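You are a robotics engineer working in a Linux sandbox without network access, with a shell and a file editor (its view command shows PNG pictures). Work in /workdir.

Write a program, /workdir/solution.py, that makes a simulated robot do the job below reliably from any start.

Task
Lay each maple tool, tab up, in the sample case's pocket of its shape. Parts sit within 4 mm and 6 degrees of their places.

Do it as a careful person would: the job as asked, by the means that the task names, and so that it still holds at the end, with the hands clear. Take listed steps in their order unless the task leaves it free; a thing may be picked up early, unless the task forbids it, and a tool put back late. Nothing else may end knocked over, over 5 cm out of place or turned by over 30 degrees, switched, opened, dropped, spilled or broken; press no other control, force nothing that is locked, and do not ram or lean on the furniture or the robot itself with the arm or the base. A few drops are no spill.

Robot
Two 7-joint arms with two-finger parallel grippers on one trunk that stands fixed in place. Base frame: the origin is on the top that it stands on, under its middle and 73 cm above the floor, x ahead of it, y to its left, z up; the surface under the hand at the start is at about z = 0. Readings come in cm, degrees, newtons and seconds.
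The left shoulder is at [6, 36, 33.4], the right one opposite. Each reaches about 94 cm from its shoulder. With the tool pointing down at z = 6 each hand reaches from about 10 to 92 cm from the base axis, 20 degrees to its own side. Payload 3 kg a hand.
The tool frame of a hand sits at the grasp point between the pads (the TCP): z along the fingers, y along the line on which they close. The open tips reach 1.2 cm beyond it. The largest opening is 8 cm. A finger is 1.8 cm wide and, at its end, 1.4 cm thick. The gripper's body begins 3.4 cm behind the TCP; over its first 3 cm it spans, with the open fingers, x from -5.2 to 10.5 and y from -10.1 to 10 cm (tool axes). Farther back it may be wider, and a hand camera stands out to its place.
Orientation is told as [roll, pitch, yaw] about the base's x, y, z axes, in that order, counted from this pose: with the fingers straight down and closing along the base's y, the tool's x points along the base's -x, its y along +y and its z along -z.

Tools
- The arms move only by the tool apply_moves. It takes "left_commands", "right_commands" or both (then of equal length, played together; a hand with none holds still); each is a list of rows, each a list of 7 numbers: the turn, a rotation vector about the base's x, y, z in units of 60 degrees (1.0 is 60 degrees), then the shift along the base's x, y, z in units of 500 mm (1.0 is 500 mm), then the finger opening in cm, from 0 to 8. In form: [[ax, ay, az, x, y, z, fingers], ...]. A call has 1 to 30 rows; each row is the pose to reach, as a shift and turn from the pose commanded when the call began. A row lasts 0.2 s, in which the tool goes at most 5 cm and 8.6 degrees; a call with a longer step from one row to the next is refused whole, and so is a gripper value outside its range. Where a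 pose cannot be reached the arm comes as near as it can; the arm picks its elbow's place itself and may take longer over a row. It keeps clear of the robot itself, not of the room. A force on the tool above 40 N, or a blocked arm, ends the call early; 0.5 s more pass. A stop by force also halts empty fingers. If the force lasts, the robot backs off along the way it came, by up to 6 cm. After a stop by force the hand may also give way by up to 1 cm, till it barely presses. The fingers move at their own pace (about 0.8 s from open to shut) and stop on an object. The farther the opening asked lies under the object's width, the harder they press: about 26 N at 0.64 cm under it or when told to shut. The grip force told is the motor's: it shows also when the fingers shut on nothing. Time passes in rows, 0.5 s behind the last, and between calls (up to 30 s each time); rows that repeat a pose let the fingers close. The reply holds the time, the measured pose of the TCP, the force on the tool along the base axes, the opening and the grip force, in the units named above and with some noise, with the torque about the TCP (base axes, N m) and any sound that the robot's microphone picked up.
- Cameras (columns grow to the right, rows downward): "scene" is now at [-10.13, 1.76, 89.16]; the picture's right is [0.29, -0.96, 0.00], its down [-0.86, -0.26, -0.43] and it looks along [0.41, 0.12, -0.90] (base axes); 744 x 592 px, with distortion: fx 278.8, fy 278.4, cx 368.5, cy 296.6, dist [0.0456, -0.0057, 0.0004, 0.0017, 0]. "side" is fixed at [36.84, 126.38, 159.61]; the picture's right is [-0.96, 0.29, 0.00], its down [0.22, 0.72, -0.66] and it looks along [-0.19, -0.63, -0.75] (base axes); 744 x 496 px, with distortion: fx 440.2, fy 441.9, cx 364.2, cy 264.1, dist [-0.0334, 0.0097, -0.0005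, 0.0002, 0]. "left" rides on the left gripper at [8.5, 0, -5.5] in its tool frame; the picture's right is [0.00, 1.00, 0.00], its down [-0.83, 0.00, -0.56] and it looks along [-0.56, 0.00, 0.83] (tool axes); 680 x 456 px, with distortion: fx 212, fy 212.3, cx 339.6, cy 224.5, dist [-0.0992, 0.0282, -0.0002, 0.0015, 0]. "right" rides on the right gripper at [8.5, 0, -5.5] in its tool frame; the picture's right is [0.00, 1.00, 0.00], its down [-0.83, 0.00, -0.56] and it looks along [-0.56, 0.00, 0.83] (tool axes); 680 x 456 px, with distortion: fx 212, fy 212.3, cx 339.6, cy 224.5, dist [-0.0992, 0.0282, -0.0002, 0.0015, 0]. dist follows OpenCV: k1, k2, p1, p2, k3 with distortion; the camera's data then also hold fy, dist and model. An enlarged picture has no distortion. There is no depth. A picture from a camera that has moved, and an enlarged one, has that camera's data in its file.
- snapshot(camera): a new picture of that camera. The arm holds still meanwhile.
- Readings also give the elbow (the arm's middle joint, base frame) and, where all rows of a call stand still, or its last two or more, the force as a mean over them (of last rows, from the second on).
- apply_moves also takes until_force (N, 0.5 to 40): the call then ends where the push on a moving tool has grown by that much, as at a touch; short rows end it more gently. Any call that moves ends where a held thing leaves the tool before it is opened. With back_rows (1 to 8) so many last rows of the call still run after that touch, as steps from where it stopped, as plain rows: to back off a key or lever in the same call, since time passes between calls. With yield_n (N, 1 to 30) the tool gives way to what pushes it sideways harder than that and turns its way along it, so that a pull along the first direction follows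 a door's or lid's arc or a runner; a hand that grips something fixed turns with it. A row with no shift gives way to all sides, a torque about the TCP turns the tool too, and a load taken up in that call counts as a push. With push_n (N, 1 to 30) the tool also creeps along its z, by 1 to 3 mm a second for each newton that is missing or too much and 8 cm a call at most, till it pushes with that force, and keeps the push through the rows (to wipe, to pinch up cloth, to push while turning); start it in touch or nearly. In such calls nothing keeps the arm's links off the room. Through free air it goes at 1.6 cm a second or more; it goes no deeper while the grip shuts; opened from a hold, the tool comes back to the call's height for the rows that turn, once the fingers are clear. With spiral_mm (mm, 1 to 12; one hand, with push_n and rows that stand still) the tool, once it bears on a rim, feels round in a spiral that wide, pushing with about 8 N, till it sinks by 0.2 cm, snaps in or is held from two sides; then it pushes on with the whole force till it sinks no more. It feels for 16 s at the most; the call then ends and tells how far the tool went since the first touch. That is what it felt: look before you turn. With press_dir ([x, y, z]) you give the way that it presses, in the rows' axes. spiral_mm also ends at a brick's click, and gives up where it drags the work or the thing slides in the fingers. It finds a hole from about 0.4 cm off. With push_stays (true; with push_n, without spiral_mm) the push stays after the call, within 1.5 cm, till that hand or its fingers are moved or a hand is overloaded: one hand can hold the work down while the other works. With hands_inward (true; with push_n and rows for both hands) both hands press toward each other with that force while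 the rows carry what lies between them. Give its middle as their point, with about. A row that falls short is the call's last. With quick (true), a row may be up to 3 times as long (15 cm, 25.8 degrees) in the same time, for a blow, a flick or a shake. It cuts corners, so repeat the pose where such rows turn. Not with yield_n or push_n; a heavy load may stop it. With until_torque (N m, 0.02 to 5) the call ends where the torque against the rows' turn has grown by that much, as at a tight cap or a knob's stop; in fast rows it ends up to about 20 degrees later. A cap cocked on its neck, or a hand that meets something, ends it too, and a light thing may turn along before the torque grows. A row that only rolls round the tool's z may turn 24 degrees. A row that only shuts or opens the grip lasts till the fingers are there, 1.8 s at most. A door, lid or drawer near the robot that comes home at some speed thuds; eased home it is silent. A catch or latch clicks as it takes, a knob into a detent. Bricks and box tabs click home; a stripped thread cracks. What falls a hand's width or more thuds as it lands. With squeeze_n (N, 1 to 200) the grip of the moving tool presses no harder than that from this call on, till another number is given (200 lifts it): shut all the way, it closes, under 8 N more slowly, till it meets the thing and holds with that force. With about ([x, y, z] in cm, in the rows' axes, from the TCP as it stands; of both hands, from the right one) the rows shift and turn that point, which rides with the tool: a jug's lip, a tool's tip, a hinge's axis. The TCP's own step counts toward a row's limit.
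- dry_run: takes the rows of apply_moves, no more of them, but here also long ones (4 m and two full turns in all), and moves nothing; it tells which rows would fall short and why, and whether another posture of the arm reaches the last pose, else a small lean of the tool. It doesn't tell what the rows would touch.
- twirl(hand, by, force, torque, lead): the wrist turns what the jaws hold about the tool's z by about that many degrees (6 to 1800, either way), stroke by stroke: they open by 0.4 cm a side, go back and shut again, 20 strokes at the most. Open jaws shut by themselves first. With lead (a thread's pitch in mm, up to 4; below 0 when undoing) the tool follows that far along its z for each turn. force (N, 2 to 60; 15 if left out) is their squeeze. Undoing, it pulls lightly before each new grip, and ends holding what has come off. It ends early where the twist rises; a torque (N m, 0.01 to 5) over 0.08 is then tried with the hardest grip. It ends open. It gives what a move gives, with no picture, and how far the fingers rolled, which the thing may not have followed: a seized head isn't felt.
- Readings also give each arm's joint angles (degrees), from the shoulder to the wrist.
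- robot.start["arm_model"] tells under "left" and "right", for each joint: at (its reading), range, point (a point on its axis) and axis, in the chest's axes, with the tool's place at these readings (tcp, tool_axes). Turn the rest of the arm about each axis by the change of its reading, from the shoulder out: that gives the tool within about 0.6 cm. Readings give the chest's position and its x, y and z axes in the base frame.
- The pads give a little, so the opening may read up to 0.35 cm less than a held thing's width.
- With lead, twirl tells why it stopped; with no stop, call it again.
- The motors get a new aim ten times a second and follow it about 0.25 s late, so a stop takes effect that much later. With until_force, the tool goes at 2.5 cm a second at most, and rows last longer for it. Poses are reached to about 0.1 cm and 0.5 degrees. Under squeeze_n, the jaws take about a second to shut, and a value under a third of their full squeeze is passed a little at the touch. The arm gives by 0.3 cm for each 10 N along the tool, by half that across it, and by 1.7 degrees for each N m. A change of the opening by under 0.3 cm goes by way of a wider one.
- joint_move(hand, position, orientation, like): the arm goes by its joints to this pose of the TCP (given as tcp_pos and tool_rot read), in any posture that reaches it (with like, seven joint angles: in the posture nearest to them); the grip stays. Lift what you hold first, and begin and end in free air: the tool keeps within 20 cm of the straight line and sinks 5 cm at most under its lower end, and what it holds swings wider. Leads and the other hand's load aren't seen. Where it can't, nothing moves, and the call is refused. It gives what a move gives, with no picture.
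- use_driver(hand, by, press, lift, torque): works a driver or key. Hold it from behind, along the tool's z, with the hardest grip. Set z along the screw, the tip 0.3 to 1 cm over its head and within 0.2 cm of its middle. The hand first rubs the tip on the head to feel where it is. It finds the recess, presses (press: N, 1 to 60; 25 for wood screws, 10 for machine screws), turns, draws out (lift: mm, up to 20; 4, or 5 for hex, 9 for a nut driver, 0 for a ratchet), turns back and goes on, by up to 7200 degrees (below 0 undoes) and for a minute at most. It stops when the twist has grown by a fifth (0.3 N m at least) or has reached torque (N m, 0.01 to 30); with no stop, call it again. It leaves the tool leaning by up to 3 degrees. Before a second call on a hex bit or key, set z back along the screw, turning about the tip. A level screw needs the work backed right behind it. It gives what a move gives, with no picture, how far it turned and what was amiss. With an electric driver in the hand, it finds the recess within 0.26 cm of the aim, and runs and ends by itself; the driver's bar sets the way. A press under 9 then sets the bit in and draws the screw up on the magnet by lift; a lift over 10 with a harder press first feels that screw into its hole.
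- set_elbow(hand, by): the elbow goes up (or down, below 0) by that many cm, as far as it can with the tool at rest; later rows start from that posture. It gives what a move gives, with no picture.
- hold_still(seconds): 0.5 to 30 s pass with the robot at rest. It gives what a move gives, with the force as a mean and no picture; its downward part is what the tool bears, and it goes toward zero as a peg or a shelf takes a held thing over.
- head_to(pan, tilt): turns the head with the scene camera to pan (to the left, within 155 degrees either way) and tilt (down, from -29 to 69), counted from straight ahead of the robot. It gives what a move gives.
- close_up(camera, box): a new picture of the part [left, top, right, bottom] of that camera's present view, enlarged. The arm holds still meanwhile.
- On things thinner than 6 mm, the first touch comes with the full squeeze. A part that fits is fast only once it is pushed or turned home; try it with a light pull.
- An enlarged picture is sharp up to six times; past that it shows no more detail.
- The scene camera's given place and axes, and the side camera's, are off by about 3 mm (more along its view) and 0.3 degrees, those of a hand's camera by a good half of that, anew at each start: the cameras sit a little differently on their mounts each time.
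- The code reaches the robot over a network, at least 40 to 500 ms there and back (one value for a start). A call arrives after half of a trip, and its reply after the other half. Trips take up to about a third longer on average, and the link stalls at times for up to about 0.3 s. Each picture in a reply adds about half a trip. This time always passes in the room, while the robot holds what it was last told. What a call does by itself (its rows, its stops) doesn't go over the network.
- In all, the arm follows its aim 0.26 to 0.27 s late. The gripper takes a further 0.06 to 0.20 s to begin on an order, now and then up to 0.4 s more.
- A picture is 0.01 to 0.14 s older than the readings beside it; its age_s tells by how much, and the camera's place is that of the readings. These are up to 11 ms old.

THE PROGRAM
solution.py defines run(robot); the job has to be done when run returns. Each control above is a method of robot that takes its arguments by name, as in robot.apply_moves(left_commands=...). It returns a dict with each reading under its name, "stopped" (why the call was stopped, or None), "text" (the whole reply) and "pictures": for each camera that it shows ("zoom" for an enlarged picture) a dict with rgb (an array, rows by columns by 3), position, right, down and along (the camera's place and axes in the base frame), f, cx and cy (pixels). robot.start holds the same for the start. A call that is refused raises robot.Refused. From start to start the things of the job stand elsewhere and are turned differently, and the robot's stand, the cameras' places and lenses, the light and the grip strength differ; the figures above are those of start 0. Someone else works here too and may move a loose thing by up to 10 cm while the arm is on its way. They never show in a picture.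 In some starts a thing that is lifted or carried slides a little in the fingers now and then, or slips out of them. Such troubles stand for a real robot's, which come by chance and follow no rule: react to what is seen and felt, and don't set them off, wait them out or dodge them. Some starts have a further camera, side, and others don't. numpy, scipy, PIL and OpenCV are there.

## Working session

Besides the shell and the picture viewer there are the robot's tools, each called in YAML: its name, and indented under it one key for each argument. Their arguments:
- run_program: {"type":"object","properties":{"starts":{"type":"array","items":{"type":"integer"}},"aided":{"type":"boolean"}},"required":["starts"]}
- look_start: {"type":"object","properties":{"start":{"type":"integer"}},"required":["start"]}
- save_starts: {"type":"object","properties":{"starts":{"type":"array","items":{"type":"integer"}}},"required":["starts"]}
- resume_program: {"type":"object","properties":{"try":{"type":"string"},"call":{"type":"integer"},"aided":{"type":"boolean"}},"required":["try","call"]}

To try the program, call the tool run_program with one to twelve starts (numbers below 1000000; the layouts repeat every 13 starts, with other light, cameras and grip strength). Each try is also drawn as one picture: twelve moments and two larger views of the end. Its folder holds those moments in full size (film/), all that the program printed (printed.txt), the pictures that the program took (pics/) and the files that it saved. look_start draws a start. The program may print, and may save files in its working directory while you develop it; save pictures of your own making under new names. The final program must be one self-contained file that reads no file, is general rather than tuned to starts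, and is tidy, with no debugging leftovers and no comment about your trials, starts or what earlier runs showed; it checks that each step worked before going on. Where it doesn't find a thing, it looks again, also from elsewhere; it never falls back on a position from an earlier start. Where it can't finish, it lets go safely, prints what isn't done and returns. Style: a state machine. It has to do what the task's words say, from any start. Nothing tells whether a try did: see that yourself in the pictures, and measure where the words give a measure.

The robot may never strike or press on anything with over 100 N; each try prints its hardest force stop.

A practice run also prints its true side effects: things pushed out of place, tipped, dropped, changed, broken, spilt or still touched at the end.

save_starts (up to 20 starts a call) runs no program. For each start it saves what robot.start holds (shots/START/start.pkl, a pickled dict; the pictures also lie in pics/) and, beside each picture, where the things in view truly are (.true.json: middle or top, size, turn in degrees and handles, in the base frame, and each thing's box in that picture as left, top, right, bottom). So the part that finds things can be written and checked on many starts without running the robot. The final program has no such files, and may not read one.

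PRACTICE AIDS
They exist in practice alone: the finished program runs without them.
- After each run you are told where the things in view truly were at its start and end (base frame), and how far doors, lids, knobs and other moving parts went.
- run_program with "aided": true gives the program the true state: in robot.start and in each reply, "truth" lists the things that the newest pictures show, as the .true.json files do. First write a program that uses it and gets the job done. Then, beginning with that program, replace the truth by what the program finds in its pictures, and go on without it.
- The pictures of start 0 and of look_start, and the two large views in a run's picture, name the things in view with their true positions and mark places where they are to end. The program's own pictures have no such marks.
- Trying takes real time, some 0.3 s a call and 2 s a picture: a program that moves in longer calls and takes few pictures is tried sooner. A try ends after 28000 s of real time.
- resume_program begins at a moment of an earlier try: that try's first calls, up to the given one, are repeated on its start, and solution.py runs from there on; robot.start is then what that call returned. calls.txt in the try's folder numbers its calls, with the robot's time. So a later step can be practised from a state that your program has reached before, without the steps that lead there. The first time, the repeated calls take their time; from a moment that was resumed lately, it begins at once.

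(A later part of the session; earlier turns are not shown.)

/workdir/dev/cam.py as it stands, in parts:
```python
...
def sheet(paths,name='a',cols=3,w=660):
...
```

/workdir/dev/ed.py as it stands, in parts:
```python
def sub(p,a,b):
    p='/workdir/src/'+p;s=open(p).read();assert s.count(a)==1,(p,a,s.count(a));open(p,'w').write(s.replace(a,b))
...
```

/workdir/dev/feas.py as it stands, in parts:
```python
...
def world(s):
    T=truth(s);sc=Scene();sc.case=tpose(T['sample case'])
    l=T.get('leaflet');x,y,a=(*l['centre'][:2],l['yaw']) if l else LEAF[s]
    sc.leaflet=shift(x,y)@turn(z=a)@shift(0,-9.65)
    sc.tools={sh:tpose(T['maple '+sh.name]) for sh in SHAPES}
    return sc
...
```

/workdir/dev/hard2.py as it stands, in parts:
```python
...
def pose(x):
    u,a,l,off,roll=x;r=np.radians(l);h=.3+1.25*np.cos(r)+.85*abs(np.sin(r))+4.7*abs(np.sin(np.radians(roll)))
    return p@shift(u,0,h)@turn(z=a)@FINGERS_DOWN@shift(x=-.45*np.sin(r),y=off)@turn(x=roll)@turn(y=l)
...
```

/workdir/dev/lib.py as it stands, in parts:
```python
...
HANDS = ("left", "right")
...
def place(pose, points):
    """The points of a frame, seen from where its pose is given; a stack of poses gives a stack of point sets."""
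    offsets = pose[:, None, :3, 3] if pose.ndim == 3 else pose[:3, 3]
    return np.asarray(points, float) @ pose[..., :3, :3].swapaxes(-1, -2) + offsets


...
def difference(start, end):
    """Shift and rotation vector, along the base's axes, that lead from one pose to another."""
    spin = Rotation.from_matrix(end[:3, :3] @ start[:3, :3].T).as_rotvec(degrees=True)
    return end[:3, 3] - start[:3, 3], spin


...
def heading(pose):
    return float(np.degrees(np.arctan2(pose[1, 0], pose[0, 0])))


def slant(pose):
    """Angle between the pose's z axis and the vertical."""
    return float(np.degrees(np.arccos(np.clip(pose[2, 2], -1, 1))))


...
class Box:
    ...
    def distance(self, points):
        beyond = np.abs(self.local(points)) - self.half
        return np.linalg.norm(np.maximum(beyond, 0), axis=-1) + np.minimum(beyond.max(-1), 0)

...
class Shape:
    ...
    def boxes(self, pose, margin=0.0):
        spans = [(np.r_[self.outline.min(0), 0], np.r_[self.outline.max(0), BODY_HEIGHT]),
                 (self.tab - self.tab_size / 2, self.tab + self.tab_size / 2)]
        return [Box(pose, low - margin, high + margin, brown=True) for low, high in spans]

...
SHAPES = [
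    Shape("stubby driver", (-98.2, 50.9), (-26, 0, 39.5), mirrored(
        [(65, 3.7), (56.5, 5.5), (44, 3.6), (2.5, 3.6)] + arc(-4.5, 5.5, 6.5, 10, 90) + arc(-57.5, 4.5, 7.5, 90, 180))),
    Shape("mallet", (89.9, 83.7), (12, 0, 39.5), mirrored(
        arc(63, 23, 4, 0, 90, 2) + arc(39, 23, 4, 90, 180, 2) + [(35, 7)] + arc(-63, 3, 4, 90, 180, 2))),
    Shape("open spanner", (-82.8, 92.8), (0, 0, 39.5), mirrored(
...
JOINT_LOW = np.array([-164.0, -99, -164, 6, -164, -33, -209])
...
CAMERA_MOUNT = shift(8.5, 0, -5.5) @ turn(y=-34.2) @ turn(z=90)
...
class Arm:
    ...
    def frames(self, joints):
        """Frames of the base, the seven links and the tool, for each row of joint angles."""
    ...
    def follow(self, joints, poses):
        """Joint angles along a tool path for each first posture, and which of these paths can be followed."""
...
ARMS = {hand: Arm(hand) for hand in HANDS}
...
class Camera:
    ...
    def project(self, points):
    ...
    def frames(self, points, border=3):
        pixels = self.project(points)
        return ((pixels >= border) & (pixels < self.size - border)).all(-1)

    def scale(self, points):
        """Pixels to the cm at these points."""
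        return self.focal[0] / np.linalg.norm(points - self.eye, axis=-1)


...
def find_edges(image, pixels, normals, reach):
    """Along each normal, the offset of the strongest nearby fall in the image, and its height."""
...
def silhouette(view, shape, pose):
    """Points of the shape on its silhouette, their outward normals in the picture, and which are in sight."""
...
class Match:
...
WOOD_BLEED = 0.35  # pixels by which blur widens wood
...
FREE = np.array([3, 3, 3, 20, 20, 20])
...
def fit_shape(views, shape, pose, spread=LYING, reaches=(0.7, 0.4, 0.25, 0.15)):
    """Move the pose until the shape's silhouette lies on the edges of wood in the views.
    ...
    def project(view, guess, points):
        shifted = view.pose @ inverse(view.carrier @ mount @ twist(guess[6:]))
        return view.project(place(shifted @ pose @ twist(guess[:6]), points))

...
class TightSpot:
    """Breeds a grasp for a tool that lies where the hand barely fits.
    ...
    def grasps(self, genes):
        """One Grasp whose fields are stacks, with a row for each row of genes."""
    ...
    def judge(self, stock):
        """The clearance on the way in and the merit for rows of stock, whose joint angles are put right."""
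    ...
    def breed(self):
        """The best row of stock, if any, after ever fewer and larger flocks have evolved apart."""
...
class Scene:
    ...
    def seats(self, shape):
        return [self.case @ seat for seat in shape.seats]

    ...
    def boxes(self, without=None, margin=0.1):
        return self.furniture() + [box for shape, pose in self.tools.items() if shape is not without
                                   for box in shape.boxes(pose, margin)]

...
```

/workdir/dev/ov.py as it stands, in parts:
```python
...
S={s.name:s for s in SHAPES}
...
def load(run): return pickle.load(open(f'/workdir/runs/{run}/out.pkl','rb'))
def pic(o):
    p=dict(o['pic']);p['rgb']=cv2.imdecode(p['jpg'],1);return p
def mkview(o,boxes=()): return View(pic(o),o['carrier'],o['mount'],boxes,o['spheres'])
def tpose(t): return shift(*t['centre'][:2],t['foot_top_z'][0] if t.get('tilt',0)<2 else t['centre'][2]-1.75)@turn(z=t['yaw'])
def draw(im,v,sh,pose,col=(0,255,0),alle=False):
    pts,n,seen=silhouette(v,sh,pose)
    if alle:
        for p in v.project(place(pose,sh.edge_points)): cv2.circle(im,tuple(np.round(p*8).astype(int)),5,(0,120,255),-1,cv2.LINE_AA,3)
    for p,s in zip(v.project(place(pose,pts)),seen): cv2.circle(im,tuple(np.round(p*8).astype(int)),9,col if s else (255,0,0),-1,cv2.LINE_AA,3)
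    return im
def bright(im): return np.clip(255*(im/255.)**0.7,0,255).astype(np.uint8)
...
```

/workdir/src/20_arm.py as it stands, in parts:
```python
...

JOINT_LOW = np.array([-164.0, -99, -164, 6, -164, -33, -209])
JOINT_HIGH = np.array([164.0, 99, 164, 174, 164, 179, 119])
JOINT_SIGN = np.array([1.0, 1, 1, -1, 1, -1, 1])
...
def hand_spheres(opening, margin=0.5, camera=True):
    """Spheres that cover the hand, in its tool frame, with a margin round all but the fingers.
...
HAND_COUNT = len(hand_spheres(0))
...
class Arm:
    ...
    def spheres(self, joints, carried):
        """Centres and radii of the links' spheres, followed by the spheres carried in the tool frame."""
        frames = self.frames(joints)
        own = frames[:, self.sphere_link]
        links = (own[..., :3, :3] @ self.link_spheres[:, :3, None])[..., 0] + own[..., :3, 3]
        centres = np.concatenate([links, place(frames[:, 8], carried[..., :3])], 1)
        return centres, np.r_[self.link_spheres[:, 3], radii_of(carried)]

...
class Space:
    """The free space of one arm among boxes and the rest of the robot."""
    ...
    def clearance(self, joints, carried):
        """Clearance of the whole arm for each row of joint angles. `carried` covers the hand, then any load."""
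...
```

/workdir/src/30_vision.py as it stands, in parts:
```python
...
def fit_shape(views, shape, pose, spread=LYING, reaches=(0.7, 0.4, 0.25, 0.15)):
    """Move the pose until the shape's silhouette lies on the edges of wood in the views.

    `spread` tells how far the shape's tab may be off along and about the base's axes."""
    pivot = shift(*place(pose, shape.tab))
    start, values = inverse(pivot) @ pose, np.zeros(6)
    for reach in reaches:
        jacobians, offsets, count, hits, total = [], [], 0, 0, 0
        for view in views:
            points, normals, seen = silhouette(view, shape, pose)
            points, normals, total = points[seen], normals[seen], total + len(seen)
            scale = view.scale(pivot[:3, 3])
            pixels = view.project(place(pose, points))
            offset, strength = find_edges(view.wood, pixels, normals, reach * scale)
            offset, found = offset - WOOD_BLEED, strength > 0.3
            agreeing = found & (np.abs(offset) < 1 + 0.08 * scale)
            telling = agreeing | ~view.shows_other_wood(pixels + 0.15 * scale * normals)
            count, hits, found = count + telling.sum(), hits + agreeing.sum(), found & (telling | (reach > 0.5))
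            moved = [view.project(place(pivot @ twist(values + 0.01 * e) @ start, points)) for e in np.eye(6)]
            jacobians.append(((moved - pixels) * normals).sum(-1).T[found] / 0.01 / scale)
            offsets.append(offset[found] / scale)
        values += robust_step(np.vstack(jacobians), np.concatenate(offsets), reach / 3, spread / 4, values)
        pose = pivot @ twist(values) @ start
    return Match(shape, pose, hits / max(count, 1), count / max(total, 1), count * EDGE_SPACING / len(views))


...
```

View /workdir/v/a.png

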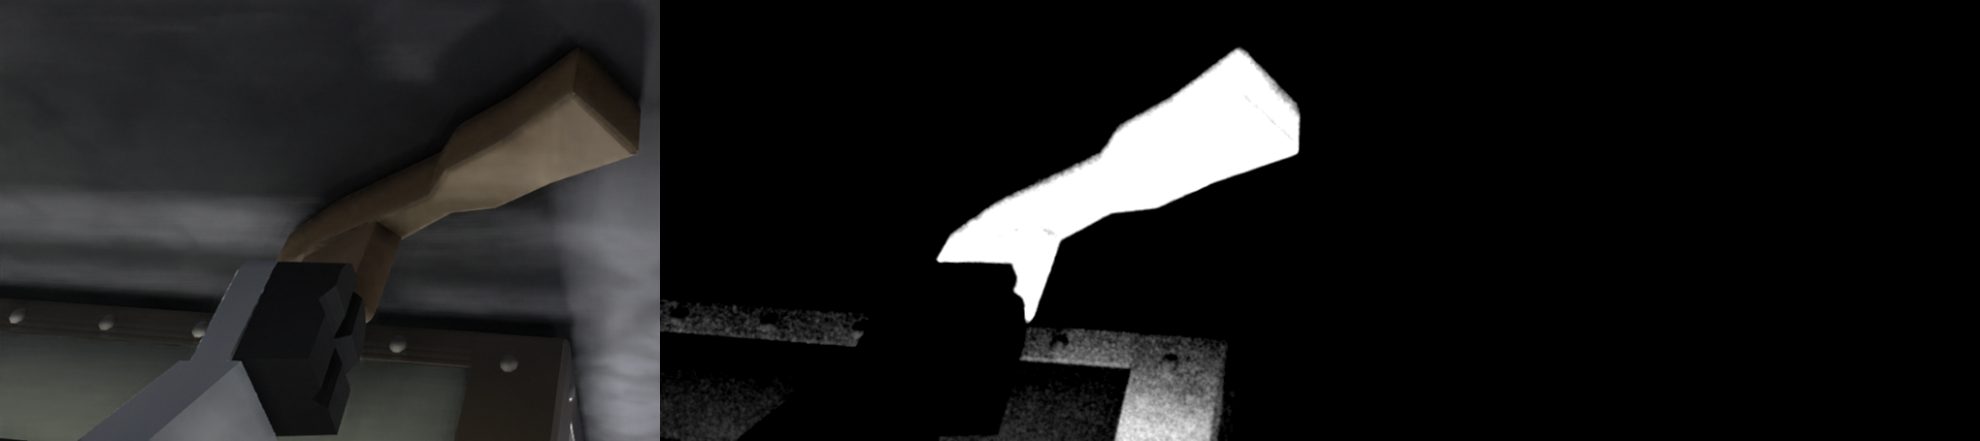

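```bash
cd /workdir/dev; export OMP_NUM_THREADS=1 OPENBLAS_NUM_THREADS=1; cat > t12.py <<'EOF'
from ov import *
import collections,glob
D=collections.defaultdict(list)
for r in sorted(glob.glob('/workdir/runs/015*'))+['/workdir/runs/022_start14']:
  for o in load(r.split('/')[-1]):
    if o['tag'] in('approach','grasp','seat') and o['fits']:
        name,_,p,ag,se=o['fits'][-1];v=mkview(o);sh=S[name]
        pts,n,seen=silhouette(v,sh,p);pts,n=pts[seen],n[seen];sc=v.scale(p[:3,3]);px=v.project(place(p,pts))
        off,st=find_edges(v.wood,px,n,.25*sc);ok=st>.3
        if ok.sum()>10: D[o['tag'],name].append((np.median(off[ok]-WOOD_BLEED)/sc,ag,sc))
for tag in('approach','grasp','seat'):
  for n in S:
    a=np.array(D[tag,n])
    if len(a): print(tag,n,len(a),'off',a[:,0].mean().round(3),a[:,0].min().round(3),'ag min',a[:,1].min().round(2),'mean',a[:,1].mean().round(2),'scale',a[:,2].mean().round())
EOF
python t12.py
```

```text
approach stubby driver 6 off -0.028 -0.05 ag min 0.93 mean 0.97 scale 29.0
approach mallet 12 off -0.01 -0.042 ag min 0.91 mean 0.96 scale 26.0
approach open spanner 10 off -0.014 -0.058 ag min 0.12 mean 0.87 scale 24.0
approach ring spanner 4 off 0.005 -0.028 ag min 0.82 mean 0.92 scale 28.0
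approach pliers 7 off -0.001 -0.038 ag min 0.97 mean 0.98 scale 25.0
approach tape measure 4 off -0.001 -0.019 ag min 0.92 mean 0.97 scale 47.0
approach magnifier 4 off 0.002 -0.013 ag min 0.93 mean 0.96 scale 37.0
approach plumb bob 4 off -0.005 -0.013 ag min 0.95 mean 0.97 scale 41.0
approach clamp 4 off -0.023 -0.038 ag min 0.86 mean 0.91 scale 49.0
approach dusting brush 5 off -0.02 -0.102 ag min 0.43 mean 0.84 scale 30.0
approach pocket level 6 off -0.016 -0.038 ag min 0.48 mean 0.82 scale 39.0
approach angle key 5 off 0.007 -0.02 ag min 0.97 mean 0.99 scale 36.0
approach try square 4 off 0.001 -0.009 ag min 0.97 mean 0.98 scale 30.0
grasp stubby driver 6 off -0.029 -0.047 ag min 0.85 mean 0.92 scale 27.0
grasp mallet 12 off -0.017 -0.048 ag min 0.73 mean 0.89 scale 25.0
grasp open spanner 9 off -0.015 -0.048 ag min 0.87 mean 0.93 scale 22.0
grasp ring spanner 4 off -0.003 -0.03 ag min 0.74 mean 0.84 scale 27.0
grasp pliers 7 off -0.003 -0.038 ag min 0.88 mean 0.95 scale 25.0
grasp tape measure 4 off 0.006 -0.007 ag min 0.85 mean 0.91 scale 42.0
grasp magnifier 4 off -0.01 -0.04 ag min 0.84 mean 0.93 scale 34.0
grasp plumb bob 4 off -0.008 -0.014 ag min 0.89 mean 0.92 scale 38.0
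grasp clamp 4 off 0.008 -0.014 ag min 0.59 mean 0.83 scale 44.0
grasp dusting brush 4 off -0.012 -0.046 ag min 0.75 mean 0.84 scale 27.0
grasp pocket level 5 off -0.015 -0.03 ag min 0.81 mean 0.88 scale 38.0
grasp angle key 5 off 0.002 -0.009 ag min 0.89 mean 0.95 scale 36.0
grasp try square 4 off -0.008 -0.023 ag min 0.87 mean 0.92 scale 30.0
seat stubby driver 8 off -0.014 -0.034 ag min 0.91 mean 0.95 scale 30.0
seat mallet 8 off -0.009 -0.046 ag min 0.81 mean 0.94 scale 28.0
seat open spanner 8 off -0.029 -0.04 ag min 0.77 mean 0.87 scale 27.0
seat ring spanner 8 off -0.002 -0.061 ag min 0.82 mean 0.94 scale 28.0
seat pliers 11 off -0.014 -0.041 ag min 0.86 mean 0.92 scale 29.0
seat tape measure 8 off -0.0 -0.014 ag min 0.78 mean 0.89 scale 53.0
seat magnifier 9 off -0.004 -0.023 ag min 0.88 mean 0.95 scale 35.0
seat plumb bob 8 off 0.004 -0.006 ag min 0.92 mean 0.97 scale 40.0
seat clamp 15 off -0.001 -0.035 ag min 0.72 mean 0.86 scale 51.0
seat dusting brush 6 off -0.009 -0.053 ag min 0.76 mean 0.94 scale 32.0
seat pocket level 13 off -0.007 -0.034 ag min 0.64 mean 0.93 scale 46.0
seat angle key 10 off 0.004 -0.011 ag min 0.62 mean 0.89 scale 46.0
seat try square 8 off -0.003 -0.024 ag min 0.84 mean 0.93 scale 33.0
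```

```bash
cd /workdir/dev; export OMP_NUM_THREADS=1 OPENBLAS_NUM_THREADS=1; cat > t12.py <<'EOF'
from ov import *
for r in ('015_start14','022_start14'):
  O=load(r)
  for h in HANDS: print(r,h,np.r_[difference(CAMERA_MOUNT,[o for o in O if o['hand']==h][-1]['mount'])])
  for i,o in enumerate(O):
    if o['tag']=='approach' and o['fits'] and (o['fits'][-1][3]<.8 or r[1]=='2'):
        name,_,p,ag,se=o['fits'][-1];v=mkview(o);sh=S[name];t=tpose(o['truth']['maple '+name])
        m=fit_shape([v],sh,p,FREE);m2=fit_shape([v],sh,p,np.array([3,3,3,1e-3,1e-3,20]))
        print(r,i,o['hand'],name,round(ag,2),np.r_[difference(t,p)],'free',round(m.agreement,2),np.r_[difference(t,m.pose)],'z',round(m2.agreement,2),np.r_[difference(t,m2.pose)],v.eye)
EOF
python t12.py; grep -n "rim" /workdir/runs/022_start14/log.txt | sed -n '/ 0.5[5-9]$\| 0.[6-9][0-9]*$/p' | head -40 | tail -12
```

```text
015_start14 left [-0.07  0.09  0.17 -0.17 -0.23  0.01]
015_start14 right [-0.13  0.   -0.02 -0.    0.13 -0.05]
015_start14 124 left pocket level 0.48 [ -0.04  -1.62  -0.     0.    -0.   179.66] free 0.53 [ -0.12  -1.65  -0.3    2.67  -1.7  179.61] z 0.55 [ -0.14  -1.68  -0.49   0.    -0.   179.77] [61.82  0.04 14.92]
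022_start14 left [-0.01  0.26  0.2   0.2  -0.51  0.21]
022_start14 right [-0.09 -0.1   0.   -0.34 -0.13 -0.06]
022_start14 152 left pliers 0.99 [-0.04 -0.02  0.    0.   -0.   -0.49] free 0.97 [-0.03 -0.08  0.11  0.03 -0.58 -0.51] z 0.97 [-0.04 -0.06  0.09  0.   -0.   -0.48] [ 39.54 -42.87  13.78]
022_start14 185 right dusting brush 0.43 [-0.17 -0.01 -0.   -0.    0.    1.18] free 0.86 [-0.77  0.13 -0.52 -1.57  6.34 -0.84] z 0.78 [-0.77  0.07 -0.68 -0.    0.    0.44] [ 65.01 -30.83  10.22]
633:   # rim 1736 [32.51 -9.99  0.  ] -89.93 mount [-0.18 -0.14  0.1  -0.26 -0.09 -0.06] 0.6
640:   # rim 1736 [32.51 -9.99  0.  ] -89.93 mount [-0.07 -0.45 -0.24 -0.14  0.1  -0.22] 0.82
644:   # rim 1736 [32.52 -9.99 -0.  ] -89.94 mount [-0. -0. -0.  0.  0. -0.] 0.82
646:   # rim 362 [ 54.61 -53.05  -0.  ] -92.42 mount [ 0. -0. -0.  0.  0. -0.] 0.96
747:   # rim 1736 [32.52 -9.99  0.  ] -89.93 mount [-0.  0.  0. -0. -0.  0.] 0.79
749:   # rim 362 [ 54.61 -53.05  -0.  ] -92.42 mount [ 0. -0. -0.  0.  0. -0.] 0.96
781:   # rim 1736 [32.52 -9.99  0.  ] -89.93 mount [ 0.  0.  0. -0. -0.  0.] 0.79
783:   # rim 362 [ 54.61 -53.05  -0.  ] -92.42 mount [ 0. -0. -0.  0.  0. -0.] 0.95
847:   # rim 1736 [32.52 -9.99  0.  ] -89.93 mount [-0.  0.  0. -0. -0.  0.] 0.79
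849:   # rim 362 [ 54.61 -53.05  -0.  ] -92.42 mount [ 0. -0. -0.  0.  0. -0.] 0.95
897:   # rim 1736 [32.52 -9.99  0.  ] -89.93 mount [-0.  0.  0. -0. -0.  0.] 0.79
899:   # rim 362 [ 54.61 -53.05  -0.  ] -92.42 mount [ 0. -0. -0.  0.  0. -0.] 0.96
```

```bash
cd /workdir/dev; export OMP_NUM_THREADS=1 OPENBLAS_NUM_THREADS=1; cat > t13.py <<'EOF'
from lib import *
import re,glob,ast,pickle
np.set_printoptions(precision=1,suppress=True,linewidth=170)
R=[]
for f in sorted(glob.glob('/workdir/runs/01[45]*/log.txt')+glob.glob('/workdir/runs/022*/log.txt')):
    prev={}
    for l in open(f):
        m=re.match(r'(\d+) \S+ (joint_move|apply_moves) (\w+) (\{.*?\}) -> (\[.*?\]) (\[.*?\]) (\[.*?\])',l)
        if not m: continue
        h=m[3];q=np.array(ast.literal_eval(m[7]))
        if m[2]=='joint_move' and h in prev:
            a=ast.literal_eval(m[4]);R.append((h,np.array(a['like']),q,prev[h],f[14:25],int(m[1])))
        prev[h]=q
pickle.dump(R,open('jm.pkl','wb'))
dev=np.array([np.linalg.norm(np.diff(ARMS[h].frames([a,q])[:,:,:3,3],axis=0)[0],axis=1).max() for h,a,q,*_ in R])
print(len(R),np.percentile(dev,[50,75,90,95,99,100]))
for i in np.argsort(-dev)[:30]:
    h,a,q,p,f,n=R[i];print(f,n,h[0],round(dev[i],1),a.round().astype(int),(q-a).round().astype(int),'from',(p-a).round().astype(int))
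EOF
python t13.py
```

```text
2664 [ 0.2  0.4  0.5  0.8  3.3 50. ]
015_start18 431 r 50.0 [ 95 -74  10 118  39  92 -52] [-112    4  -25   -4   79   86  -18] from [-43  15  -3   1 -10  -5  13]
015_start18 453 l 42.9 [ 12 -93   0  77  62 134 -21] [ 78  60  67   5 -88 -25  64] from [-34  18 -15  -3   8 -26  -8]
015_start14 136 r 36.5 [ 50 -14  23 154 -84  50  71] [ 32  40 -19 -23  20 -44   4] from [ 32  40 -19 -22  20 -44   4]
015_start18 432 r 26.2 [ 18 -78  19  97  79 168 -35] [ 48  23  15   6 -25 -39  22] from [-35   7 -34  18  38   9 -34]
014_start18 363 r 21.1 [ 78 -57  33  94 -34  58 -13] [ 46  22  -2  -3 -44  28  15] from [19 24 21 34 -4 14  8]
014_start18 341 r 16.1 [152 -82 -15 152  -2   8  82] [ -15   21   -8  -30 -131  -41 -227] from [-10  33  10   5  -5  16 -39]
015_start18 451 l 15.2 [-25 -66 -10  74  35  61 -25] [-30  10 -18  -3  41  19 -11] from [-26  20  -9  16 -17  -7  -4]
014_start18 334 r 14.1 [120 -79  14 126  21  12 -11] [ 26   5  -6  -3 -70   7  51] from [-50  16  -4   0  -5  15   2]
022_start14 664 r 12.6 [ 80 -70 -55 118 -50  70 -98] [-16  19   0   2  23 -13 -15] from [-40  22   3   5  26 -11  22]
022_start14 663 r 9.9 [ 54 -62 -54 120 -41  67 -64] [-13  14   2   2  18  -8 -12] from [-44  16  17   2  14   1  21]
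022_start14 674 r 8.4 [ 65 -67 -62 113 -26  73 -87] [ -8  14  -2   1  16  -4 -11] from [ 48 -16 -21  -4  -8   0 -30]
015_start18 450 l 8.4 [-32 -52 -21  92  -4  52 -16] [-19   5   2  -1  23   2 -13] from [-45  37  18  33   4  18  16]
015_start14 324 l 7.6 [ 36  38  54  20 -84  37 -83] [ 15 -11 -60  13  48 -11  -1] from [-38 -27 -19  41  34   3  17]
022_start14 601 r 7.0 [-54  74 123 114 -55  39 -85] [ -8 -11  -2   2  17  -8 -10] from [-12  -1  16 -42  33 -19  -4]
022_start14 604 r 6.7 [ -71   96   84  118  -60   67 -109] [  1 -12  -5   2  11  -9  -6] from [  2 -10   6   0  12  -9  -2]
022_start14 625 r 6.5 [ 110  -96  -95  117  -58   69 -106] [ 1 12 -5  1 11 -9 -6] from [  2  14  -4  -1   9  -2 -14]
022_start14 624 r 6.5 [ 111  -94  -93  115  -59   76 -115] [ 1 12 -5  1 10 -8 -5] from [10 22  2 -5  9 -8  7]
022_start14 669 r 5.7 [ 114  -94  -91  112  -55   80 -105] [ 0 10 -5  1  9 -7 -5] from [ -3   6  -7   5   3 -13  -6]
022_start14 562 r 5.5 [ 19 -54 -41 115 -24  74 -55] [-10   6   3   0  10  -2  -7] from [-49  20  19   5  11  -2  28]
022_start14 630 r 5.2 [ 108  -95 -101  120  -65   70 -103] [ 2  9 -4  1  8 -7 -3] from [ 0  5 -1  0  9 -5 -7]
022_start14 641 r 4.7 [ 110  -94  -98  118  -62   72 -104] [ 1  8 -4  1  7 -6 -4] from [ 1  8 -1  0  6 -5 -2]
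022_start14 567 r 4.5 [ 114  -92  -93  113  -60   77 -105] [ 0  8 -4  1  7 -6 -4] from [ 0  6 -2  0  8 -3 -5]
022_start14 563 r 4.4 [ 47 -57 -55 113 -30  74 -76] [-6  6  0  1  8 -3 -5] from [-37  10  16   2  16  -2  14]
022_start14 574 r 4.2 [ 108  -93 -104  120  -63   67 -104] [ 2  7 -3  1  6 -6 -3] from [ 2  8  0  1  7 -6 -3]
022_start14 668 r 4.1 [ 111  -95  -94  116  -59   73 -108] [ 0  8 -3  1  6 -6 -3] from [ 6  8  7 -7  9 -5 -4]
022_start14 566 r 4.0 [ 114  -93  -92  113  -57   79 -107] [ 0  7 -4  1  6 -5 -3] from [ 1  6 10 -1  8 -7 -8]
022_start14 629 r 3.3 [ 108  -96  -99  119  -61   69 -107] [ 1  6 -2  1  5 -4 -3] from [ 1  6  0  0  5 -2 -3]
022_start14 603 r 3.3 [ -69   92   92  117  -53   62 -107] [ 0 -6 -2  1  6 -4 -3] from [ 2 -7  7 -2  6 -7  0]
022_start14 667 r 3.2 [ 117  -93  -84  108  -55   71 -109] [ 0  6 -3  0  6 -4 -3] from [-3  6  0  1  5 -2 -1]
022_start14 573 r 3.2 [ 108  -90 -102  120  -61   65 -105] [ 1  6 -2  0  5 -4 -2] from [ 2  4  0 -2  6 -1 -5]
```

```bash
cd /workdir/dev; export OMP_NUM_THREADS=1 OPENBLAS_NUM_THREADS=1; cat ed.py; cat > e1.py <<'EOF'
from ed import *
sub('20_arm.py','''JOINT_LOW = np.array([-164.0, -99, -164, 6, -164, -33, -209])
JOINT_HIGH = np.array([164.0, 99, 164, 174, 164, 179, 119])''','''JOINT_LOW = np.array([-164.0, -90, -164, 6, -164, -33, -209])
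JOINT_HIGH = np.array([164.0, 90, 164, 174, 164, 179, 119])''')
sub('30_vision.py','''            agreeing = found & (np.abs(offset) < 1 + 0.08 * scale)''','''            agreeing = found & (np.abs(offset + SHADE * scale) < 1 + (0.08 + SHADE) * scale)''')
sub('30_vision.py','''LYING = ''','''SHADE = 0.03  # half of how far shadow may eat into it
LYING = ''')
EOF
python e1.py; python build.py; cat > t14.py <<'EOF'
from feas import *
sc=world(1);sh=S['dusting brush']
for o in SHAPES:
    if o is not sh: sc.tools[o]=sc.seats(o)[0]
sp=Space('right',sc.boxes(without=sh))
def detail(q,op):
    c,r=sp.arm.spheres(np.array([q]),hand_spheres(op));link=np.r_[sp.arm.sphere_link,[8]*HAND_COUNT]
    D=np.array([b.distance(c[0])-r for b in sp.boxes]);D[:,link<2]=9
    print(np.round(q),sp.clearance(np.array([q]),hand_spheres(op)).round(2),[(int(b),int(link[i]),int(i),round(float(D[b,i]),2)) for b,i in zip(*np.unravel_index(np.argsort(D,axis=None)[:7],D.shape))])
if __name__=='__main__':
    detail([109.6,-85.5,-106.5,120.8,-56.9,60.8,-107.1],3);detail([108,-93,-104,120,-63,67,-104],3);detail([109.4,-78.8,-103.7,124.6,-77.7,71.8,-127.2],6.6)
    for seed in range(int(sys.argv[1]),10,2):
        rng=np.random.default_rng(seed);T=TightSpot(sp,sh,sc.tools[sh],rng);t0=time.time();row=T.breed()[0];g=T.grasps(row[None])
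        print(seed,T.judge(row[None])[0].round(2),row[:8].round(1),g.width,g.pose[0,:2,3],round(time.time()-t0));detail(row[8:],g.opening[0])
EOF
(python t14.py 0 > r1.txt &  python t14.py 1 > r2.txt; wait); cat r1.txt; tail -n +4 r2.txt
```

```text
def sub(p,a,b):
    p='/workdir/src/'+p;s=open(p).read();assert s.count(a)==1,(p,a,s.count(a));open(p,'w').write(s.replace(a,b))
def cut(p,a,b,new):
    p='/workdir/src/'+p;s=open(p).read();assert s.count(a)==1,(a,s.count(a));i=s.index(a);j=s.index(b,i) if b else len(s);open(p,'w').write(s[:i]+new+s[j:])
[ 110.  -86. -106.  121.  -57.   61. -107.] [-0.1] [(9, 8, 65, -0.11), (6, 8, 62, 0.21), (6, 8, 63, 0.32), (9, 8, 64, 0.48), (9, 7, 31, 0.61), (9, 8, 66, 0.62), (6, 8, 60, 1.02)]
[ 108  -93 -104  120  -63   67 -104] [0.] [(6, 8, 62, 0.03), (9, 8, 65, 0.05), (6, 8, 63, 0.16), (9, 7, 31, 0.54), (9, 8, 64, 0.63), (9, 8, 66, 0.65), (6, 8, 60, 0.84)]
[ 109.  -79. -104.  125.  -78.   72. -127.] [-0.2] [(6, 8, 60, -0.16), (9, 8, 65, -0.13), (6, 8, 61, -0.08), (9, 8, 66, 0.29), (6, 7, 31, 0.68), (6, 6, 29, 0.75), (6, 6, 30, 0.76)]
0 [-0.2] [ 0.5 -7.4 53.1  0.7  0.9  1.  -0.5  3.8] [2.1] [5. 0.] 12
[ -68.   70.   72.  124.  -72.   64. -132.] [-0.2] [(9, 8, 65, -0.17), (6, 8, 60, 0.42), (6, 8, 61, 0.49), (9, 8, 64, 0.61), (9, 8, 66, 0.61), (9, 8, 68, 0.88), (6, 5, 25, 1.02)]
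2 [-0.3] [  0.2  13.8 -25.5   0.3   0.3   0.1   0.8   3.1] [1.9] [3.9 0. ] 11
[-57.  47.  55. 131. -49.  33. 115.] [-0.3] [(6, 8, 66, -0.34), (6, 8, 53, -0.3), (9, 8, 59, -0.22), (6, 8, 52, -0.2), (6, 8, 36, -0.12), (6, 7, 31, 0.01), (6, 8, 34, 0.15)]
4 [-0.3] [  0.2  13.7 -24.9   0.4  -0.1   0.6   0.7   2. ] [1.9] [3.9 0. ] 11
[-55.  47.  53. 131. -49.  31. 115.] [-0.3] [(6, 8, 66, -0.29), (9, 8, 59, -0.29), (6, 8, 53, -0.13), (6, 8, 52, -0.09), (6, 8, 36, 0.03), (9, 8, 55, 0.1), (6, 7, 31, 0.1)]
6 [-0.5] [  0.4 -14.1 -24.9   0.4  -0.2   0.6  -0.1   3.8] [1.9] [3.9 0. ] 11
[-53.  38.  51. 135. -34.  28. -76.] [-0.5] [(6, 8, 63, -0.52), (9, 8, 56, -0.37), (9, 8, 33, -0.33), (6, 8, 62, -0.28), (9, 8, 50, 0.01), (9, 8, 52, 0.04), (9, 8, 34, 0.09)]
8 [-0.2] [ 0.5 -8.3 51.7  0.2  0.9  0.9  0.4  4. ] [2.1] [5. 0.] 11
[ -71.   79.   77.  124.  -77.   73. -128.] [-0.2] [(9, 8, 65, -0.2), (6, 8, 60, 0.05), (6, 8, 61, 0.15), (9, 8, 66, 0.31), (9, 8, 64, 0.87), (6, 7, 31, 0.91), (6, 6, 29, 1.02)]
1 [-0.5] [  0.5 -12.1 -27.5  -0.1   1.    0.6   0.6   2.5] [2.] [4.5 0. ] 12
[-45.  36.  42. 138. -40.  15. -69.] [-0.5] [(6, 8, 63, -0.47), (6, 7, 31, -0.45), (6, 8, 54, -0.42), (6, 8, 62, -0.02), (9, 8, 33, 0.01), (9, 8, 50, 0.2), (9, 8, 52, 0.26)]
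3 [-0.4] [  0.2  15.4 -23.6   0.6  -0.2   0.8  -0.1   2.5] [1.8] [3.4 0. ] 11
[-58.  49.  55. 131. -49.  32. 112.] [-0.4] [(6, 8, 66, -0.44), (9, 8, 59, -0.43), (9, 8, 55, 0.04), (6, 8, 53, 0.15), (6, 8, 52, 0.24), (6, 8, 36, 0.32), (9, 8, 47, 0.36)]
5 [-0.4] [  0.2  13.5 -25.9   0.5  -0.2   0.6   0.4   3.4] [1.9] [3.9 0. ] 11
[ 125.  -44. -126.  132.  -46.   30.  113.] [-0.3] [(6, 8, 66, -0.35), (9, 8, 59, -0.33), (6, 8, 53, -0.09), (9, 8, 55, 0.05), (6, 8, 52, 0.09), (6, 7, 31, 0.13), (6, 8, 36, 0.18)]
7 [-0.1] [ 0.5 -8.2 51.7  0.6  1.   0.8  0.2  2.5] [2.1] [5. 0.] 11
[ -71.   85.   77.  124.  -83.   77. -127.] [-0.1] [(9, 8, 65, -0.1), (6, 8, 60, 0.15), (6, 8, 61, 0.21), (9, 8, 64, 0.39), (9, 8, 68, 0.73), (9, 8, 54, 0.87), (9, 8, 66, 0.95)]
9 [-0.4] [  0.2  10.5 -22.7  -0.2   0.3   0.7   0.9   2. ] [2.1] [5.1 0. ] 11
[-56.  48.  55. 130. -52.  37. 115.] [-0.4] [(6, 8, 66, -0.39), (9, 8, 55, -0.25), (9, 8, 59, -0.24), (9, 8, 47, 0.23), (9, 8, 54, 0.34), (9, 8, 44, 0.37), (6, 8, 53, 0.37)]
```

```bash
cd /workdir/dev; export OMP_NUM_THREADS=1 OPENBLAS_NUM_THREADS=1; cat > t15.py <<'EOF'
from t14 import *
import lib
print(sc.leaflet[:2,3],heading(sc.leaflet),sc.tools[sh][:2,3],heading(sc.tools[sh]))
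if sys.argv[1]=='0': lib.JOINT_LOW[1]=-99;lib.JOINT_HIGH[1]=99
for seed in range(6):
    rng=np.random.default_rng(seed);T=TightSpot(sp,sh,sc.tools[sh],rng);T.sites=T.sites[T.sites[:,4]>0];t0=time.time();row=T.breed()[0];g=T.grasps(row[None])
    print(seed,T.judge(row[None])[0].round(2),row[:8].round(1),g.width,g.pose[0,:2,3],round(time.time()-t0));detail(row[8:],g.opening[0])
    detail(sp.arm.follow(row[8:],[T.pose@g.entry])[0][0,-1],g.opening[0])
EOF
(python t15.py 0 > r1.txt &  python t15.py 1 > r2.txt; wait); cut -c1-170 r1.txt; cut -c1-170 r2.txt
```

```text
[ 54.8 -53.2] -92.99999999999999 [ 52.8 -25.3] -55.0
0 [-1.2] [  0.3  45.2 -15.    0.5   0.8   0.7   0.8   3.6] [0.8] [-0.6  0. ] 11
[ 120.  -56. -120.  124.  -11.   52.   81.] [-1.1] [(6, 8, 66, -1.09), (6, 8, 76, -1.07), (6, 8, 36, -0.95), (6, 8, 75, -0.9), (9, 8, 58, -0.77), (6, 8, 53, -0.68), (6, 8
[ 122.  -58. -124.  124.  -13.   49.   80.] [-1.2] [(6, 8, 66, -1.16), (6, 8, 36, -1.15), (9, 8, 58, -1.14), (6, 8, 76, -1.14), (6, 8, 53, -0.86), (6, 8, 75, -0.86), (6, 
1 [-1.1] [  0.9 -36.6  10.1  -1.   -0.2   0.2   0.1   3.1] [0.8] [-1. -0.] 11
[-67.  83.  74. 117. -53.  74. -97.] [-1.1] [(9, 8, 65, -1.12), (9, 8, 66, -1.12), (6, 8, 62, -0.49), (6, 8, 63, -0.09), (9, 6, 30, 0.08), (9, 6, 29, 0.25), (6, 8, 54, 0.
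[-66.  85.  71. 118. -55.  71. -96.] [-1.1] [(6, 8, 62, -1.12), (6, 8, 44, -0.93), (9, 8, 66, -0.83), (6, 8, 63, -0.72), (6, 8, 54, -0.57), (6, 8, 55, -0.52), (10, 8, 66,
2 [-1.1] [  0.9 -36.5  13.5  -1.    0.1   1.    0.3   2.9] [0.8] [-0.6 -0. ] 11
[ -66.   81.   74.  117.  -51.   74. -101.] [-1.1] [(9, 8, 66, -1.05), (9, 8, 65, -0.77), (6, 8, 62, -0.74), (6, 8, 63, -0.33), (6, 8, 60, 0.16), (9, 6, 30, 0.31), (6, 8,
[ -65.   83.   71.  118.  -53.   71. -101.] [-1.1] [(6, 8, 62, -1.11), (6, 8, 63, -0.71), (9, 8, 66, -0.48), (6, 8, 44, -0.39), (6, 8, 54, -0.26), (6, 8, 60, -0.21), (9, 
3 [-1.2] [  0.4  44.4 -14.    0.8   0.7   0.8   0.6   2.5] [0.8] [-0.6  0. ] 11
[-67.  71.  66. 122. -32.  58.  94.] [-1.2] [(9, 8, 58, -1.19), (6, 8, 66, -0.99), (6, 8, 76, -0.86), (6, 8, 75, -0.73), (6, 8, 36, -0.57), (6, 8, 74, -0.41), (6, 8, 73, 
[-66.  73.  64. 122. -34.  55.  94.] [-1.2] [(6, 8, 36, -1.2), (6, 8, 66, -1.19), (6, 8, 76, -1.11), (6, 8, 75, -0.93), (9, 8, 58, -0.85), (6, 8, 53, -0.79), (6, 8, 38, -
4 [-1.1] [  0.9 -34.5  10.7  -0.7  -0.6   0.3  -0.    3.5] [0.8] [-1. -0.] 12
[-67.  93.  80. 114. -63.  86. -90.] [-1.1] [(9, 8, 66, -1.12), (9, 8, 65, -1.09), (6, 8, 62, -0.17), (9, 6, 30, -0.12), (9, 6, 29, 0.07), (6, 8, 63, 0.26), (9, 7, 31, 0.
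[-67.  95.  77. 116. -65.  83. -89.] [-1.1] [(6, 8, 62, -1.12), (9, 8, 66, -1.07), (6, 8, 44, -1.05), (6, 8, 55, -0.75), (6, 8, 63, -0.7), (6, 8, 54, -0.59), (6, 8, 46, -
5 [-1.1] [  0.9 -36.7   8.8  -0.9  -0.2   0.2  -0.    2. ] [0.8] [-1. -0.] 11
[-67.  86.  74. 117. -56.  75. -94.] [-1.1] [(9, 8, 66, -1.06), (9, 8, 65, -1.03), (6, 8, 62, -0.59), (6, 8, 63, -0.19), (9, 6, 30, -0.08), (6, 8, 44, 0.0), (6, 8, 54, 0.
[-67.  87.  72. 118. -57.  73. -94.] [-1.1] [(6, 8, 62, -1.11), (9, 8, 66, -1.03), (6, 8, 44, -0.98), (6, 8, 63, -0.71), (6, 8, 54, -0.63), (6, 8, 55, -0.54), (10, 8, 66,
[ 54.8 -53.2] -92.99999999999999 [ 52.8 -25.3] -55.0
0 [-1.2] [  0.3  45.2 -15.    0.5   0.8   0.7   0.8   3.6] [0.8] [-0.6  0. ] 11
[ 120.  -56. -120.  124.  -11.   52.   81.] [-1.1] [(6, 8, 66, -1.09), (6, 8, 76, -1.07), (6, 8, 36, -0.95), (6, 8, 75, -0.9), (9, 8, 58, -0.77), (6, 8, 53, -0.68), (6, 8
[ 122.  -58. -124.  124.  -13.   49.   80.] [-1.2] [(6, 8, 66, -1.16), (6, 8, 36, -1.15), (9, 8, 58, -1.14), (6, 8, 76, -1.14), (6, 8, 53, -0.86), (6, 8, 75, -0.86), (6, 
1 [-1.2] [  0.9 -36.8  10.9  -0.9  -0.2   0.    0.    3.4] [0.8] [-1.1 -0. ] 11
[-67.  85.  75. 116. -54.  76. -97.] [-1.2] [(9, 8, 65, -1.24), (9, 8, 66, -0.84), (6, 8, 62, -0.37), (9, 6, 30, -0.16), (9, 6, 29, 0.03), (6, 8, 63, 0.04), (9, 7, 31, 0.
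[-66.  86.  72. 118. -57.  72. -96.] [-1.2] [(6, 8, 62, -1.22), (6, 8, 44, -0.93), (6, 8, 63, -0.81), (9, 8, 66, -0.69), (6, 8, 54, -0.6), (6, 8, 55, -0.5), (10, 8, 66, -
2 [-1.2] [  0.4  44.3 -14.6   0.9   0.7   0.9   0.6   4. ] [0.8] [-0.5  0. ] 11
[-65.  64.  65. 123. -23.  56.  89.] [-1.2] [(9, 8, 58, -1.18), (6, 8, 66, -0.89), (6, 8, 75, -0.7), (6, 8, 76, -0.64), (9, 8, 59, -0.61), (6, 8, 74, -0.36), (6, 8, 36, -
[-63.  66.  61. 123. -25.  52.  88.] [-1.2] [(6, 8, 36, -1.18), (6, 8, 66, -1.17), (6, 8, 76, -1.14), (6, 8, 75, -0.97), (9, 8, 58, -0.96), (6, 8, 53, -0.79), (6, 8, 38, 
3 [-1.1] [  0.4  44.2 -15.3   0.5   0.6   1.    0.7   2.7] [0.8] [-0.5  0. ] 11
[ 109.  -82. -109.  121.  -43.   64.  103.] [-1.1] [(9, 8, 58, -1.1), (6, 8, 76, -0.99), (6, 8, 66, -0.95), (6, 8, 75, -0.82), (6, 8, 36, -0.72), (6, 8, 74, -0.5), (6, 8,
[ 109.  -83. -112.  121.  -45.   62.  103.] [-1.2] [(6, 8, 76, -1.16), (6, 8, 66, -1.11), (9, 8, 58, -1.11), (6, 8, 36, -1.1), (6, 8, 75, -0.99), (6, 8, 53, -0.85), (6, 8
4 [-1.2] [  0.8 -36.   10.9  -1.   -0.6   0.1   0.1   3.8] [0.8] [-1.1 -0. ] 12
[-67.  86.  76. 116. -55.  78. -95.] [-1.1] [(9, 8, 66, -1.13), (9, 8, 65, -1.1), (6, 8, 62, -0.37), (6, 8, 63, 0.03), (9, 6, 30, 0.09), (9, 6, 29, 0.27), (9, 7, 31, 0.42
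[-66.  88.  73. 118. -58.  74. -94.] [-1.2] [(6, 8, 62, -1.14), (6, 8, 44, -0.97), (9, 8, 66, -0.74), (6, 8, 63, -0.73), (6, 8, 55, -0.61), (6, 8, 54, -0.56), (6, 8, 60, 
5 [-1.2] [  0.9 -35.9  10.   -0.5  -0.3   0.3  -0.    2.7] [0.8] [-1. -0.] 11
[ 114.  -85. -105.  116.  -55.   77.  -95.] [-1.2] [(9, 8, 65, -1.19), (9, 8, 66, -1.12), (6, 8, 62, -0.47), (9, 6, 30, -0.11), (6, 8, 63, -0.06), (9, 6, 29, 0.09), (9, 7
[ 114.  -86. -107.  118.  -57.   74.  -94.] [-1.2] [(6, 8, 62, -1.2), (9, 8, 66, -1.12), (6, 8, 44, -0.96), (6, 8, 63, -0.78), (6, 8, 54, -0.66), (6, 8, 55, -0.51), (6, 8
```

```bash
cd /workdir/dev; export OMP_NUM_THREADS=1 OPENBLAS_NUM_THREADS=1; cat > t12.py <<'EOF'
from ov import *
O=load('022_start14');last=None
for i,o in enumerate(O):
    p=o['tools'].get('dusting brush');k=None if p is None else (p[:3,3].round(2).tolist(),round(heading(p),1),round(slant(p)))
    if k!=last: print(i,o['call'],o['tag'],o['hand'],k,[(f[0],f[2][:2,3].round(1),round(heading(f[2])),round(f[3],2),round(f[4],2)) for f in O[i-1]['fits']])
    last=k
print(O[-1]['leaflet'][:3,3],heading(O[-1]['leaflet']))
EOF
python t12.py; grep -n "dusting" /workdir/runs/022_start14/log.txt | cut -c1-150 | head
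```

```text
152 538 approach left ([55.36, -23.14, -0.0], -56.3, 0) [('stubby driver', array([ 54.9, -22.3]), -60, np.float64(0.78), np.float64(0.63)), ('dusting brush', array([ 55.4, -23.1]), -56, np.float64(0.85), np.float64(0.69)), ('mallet', array([ 54.4, -21.5]), 121, np.float64(0.79), np.float64(0.45)), ('open spanner', array([ 54.4, -21.3]), -59, np.float64(0.63), np.float64(0.51)), ('open spanner', array([ 54.4, -21.4]), 115, np.float64(0.53), np.float64(0.54)), ('try square', array([ 56.1, -20.5]), 122, np.float64(0.54), np.float64(0.52))]
181 678 survey scene ([52.68, -25.32, -0.0], -53.0, 0) [('dusting brush', array([ 52.7, -25.3]), -53, np.float64(0.77), np.float64(1.0)), ('dusting brush', array([ 52.7, -25.6]), 131, np.float64(0.52), np.float64(1.0)), ('stubby driver', array([ 51.9, -24.8]), -46, np.float64(0.3), np.float64(1.0)), ('pliers', array([ 52.5, -24.2]), 141, np.float64(0.39), np.float64(0.74)), ('magnifier', array([ 53.1, -24.7]), 143, np.float64(0.32), np.float64(0.69)), ('open spanner', array([ 50.6, -22.8]), 137, np.float64(0.37), np.float64(0.68))]
186 695 look right None [('dusting brush', array([ 52.6, -25.3]), -54, np.float64(0.43), np.float64(0.82))]
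199 750 inspect scene ([52.89, -25.13, 0.0], -54.7, 0) [('stubby driver', array([ 52.2, -24.4]), -58, np.float64(0.45), np.float64(0.65)), ('dusting brush', array([ 52.9, -25.1]), -55, np.float64(0.87), np.float64(0.74)), ('mallet', array([ 52.3, -24.1]), 122, np.float64(0.57), np.float64(0.54)), ('open spanner', array([ 51.3, -22.5]), -58, np.float64(0.29), np.float64(0.49)), ('ring spanner', array([ 51.3, -22.7]), -60, np.float64(0.41), np.float64(0.47)), ('try square', array([ 53.7, -22.4]), 122, np.float64(0.28), np.float64(0.61))]
[ 54.61 -53.05  -0.  ] -92.41608257652305
650:   # missing ['dusting brush'] puzzles []
657:   # fit dusting brush view 151  ag 0.85 seen 0.69 moved [ 0.27 -0.17 -0.   -0.    0.    3.67] err [ 2.56  2.16 -0.   -0.    0.   -1.33] tilt 0
705:   # PLAN dusting brush right w 0.8 gcost 13.4 slant 33 to [ 38.21 -38.97   0.  ] [ 108.  -93. -104.  120.  -63.   67. -104.] JOINTS cpu 64.2
706:   # STATE approach dusting brush
726:   # STATE recover dusting brush
727:   # STATE let_go dusting brush
753:   # PLAN dusting brush right w 0.8 gcost 13.3 slant 34 to [ 38.95 -52.85   0.  ] [ -70.   89.   75.  119.  -60.   66. -102.] JOINTS cpu 61.8
754:   # STATE approach dusting brush
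767:   # STATE recover dusting brush
768:   # STATE let_go dusting brush
```

```bash
cd /workdir/dev; export OMP_NUM_THREADS=1 OPENBLAS_NUM_THREADS=1; cat > t12.py <<'EOF'
from ov import *
O=load('022_start14');o=O[151];v=mkview(o);print(o['hand'],v.eye,o['tag']);sh=S['dusting brush']
im=bright(pic(o)['rgb']).copy();a=im.copy();draw(im,v,sh,o['fits'][1][2],alle=True);draw(im,v,sh,tpose(o['truth']['maple dusting brush']),(0,255,255))
sheet([a,im,np.dstack([np.uint8(v.wood*255)]*3)])
EOF
python t12.py
```

```text
right [-14.77 -87.08  25.73] look
```

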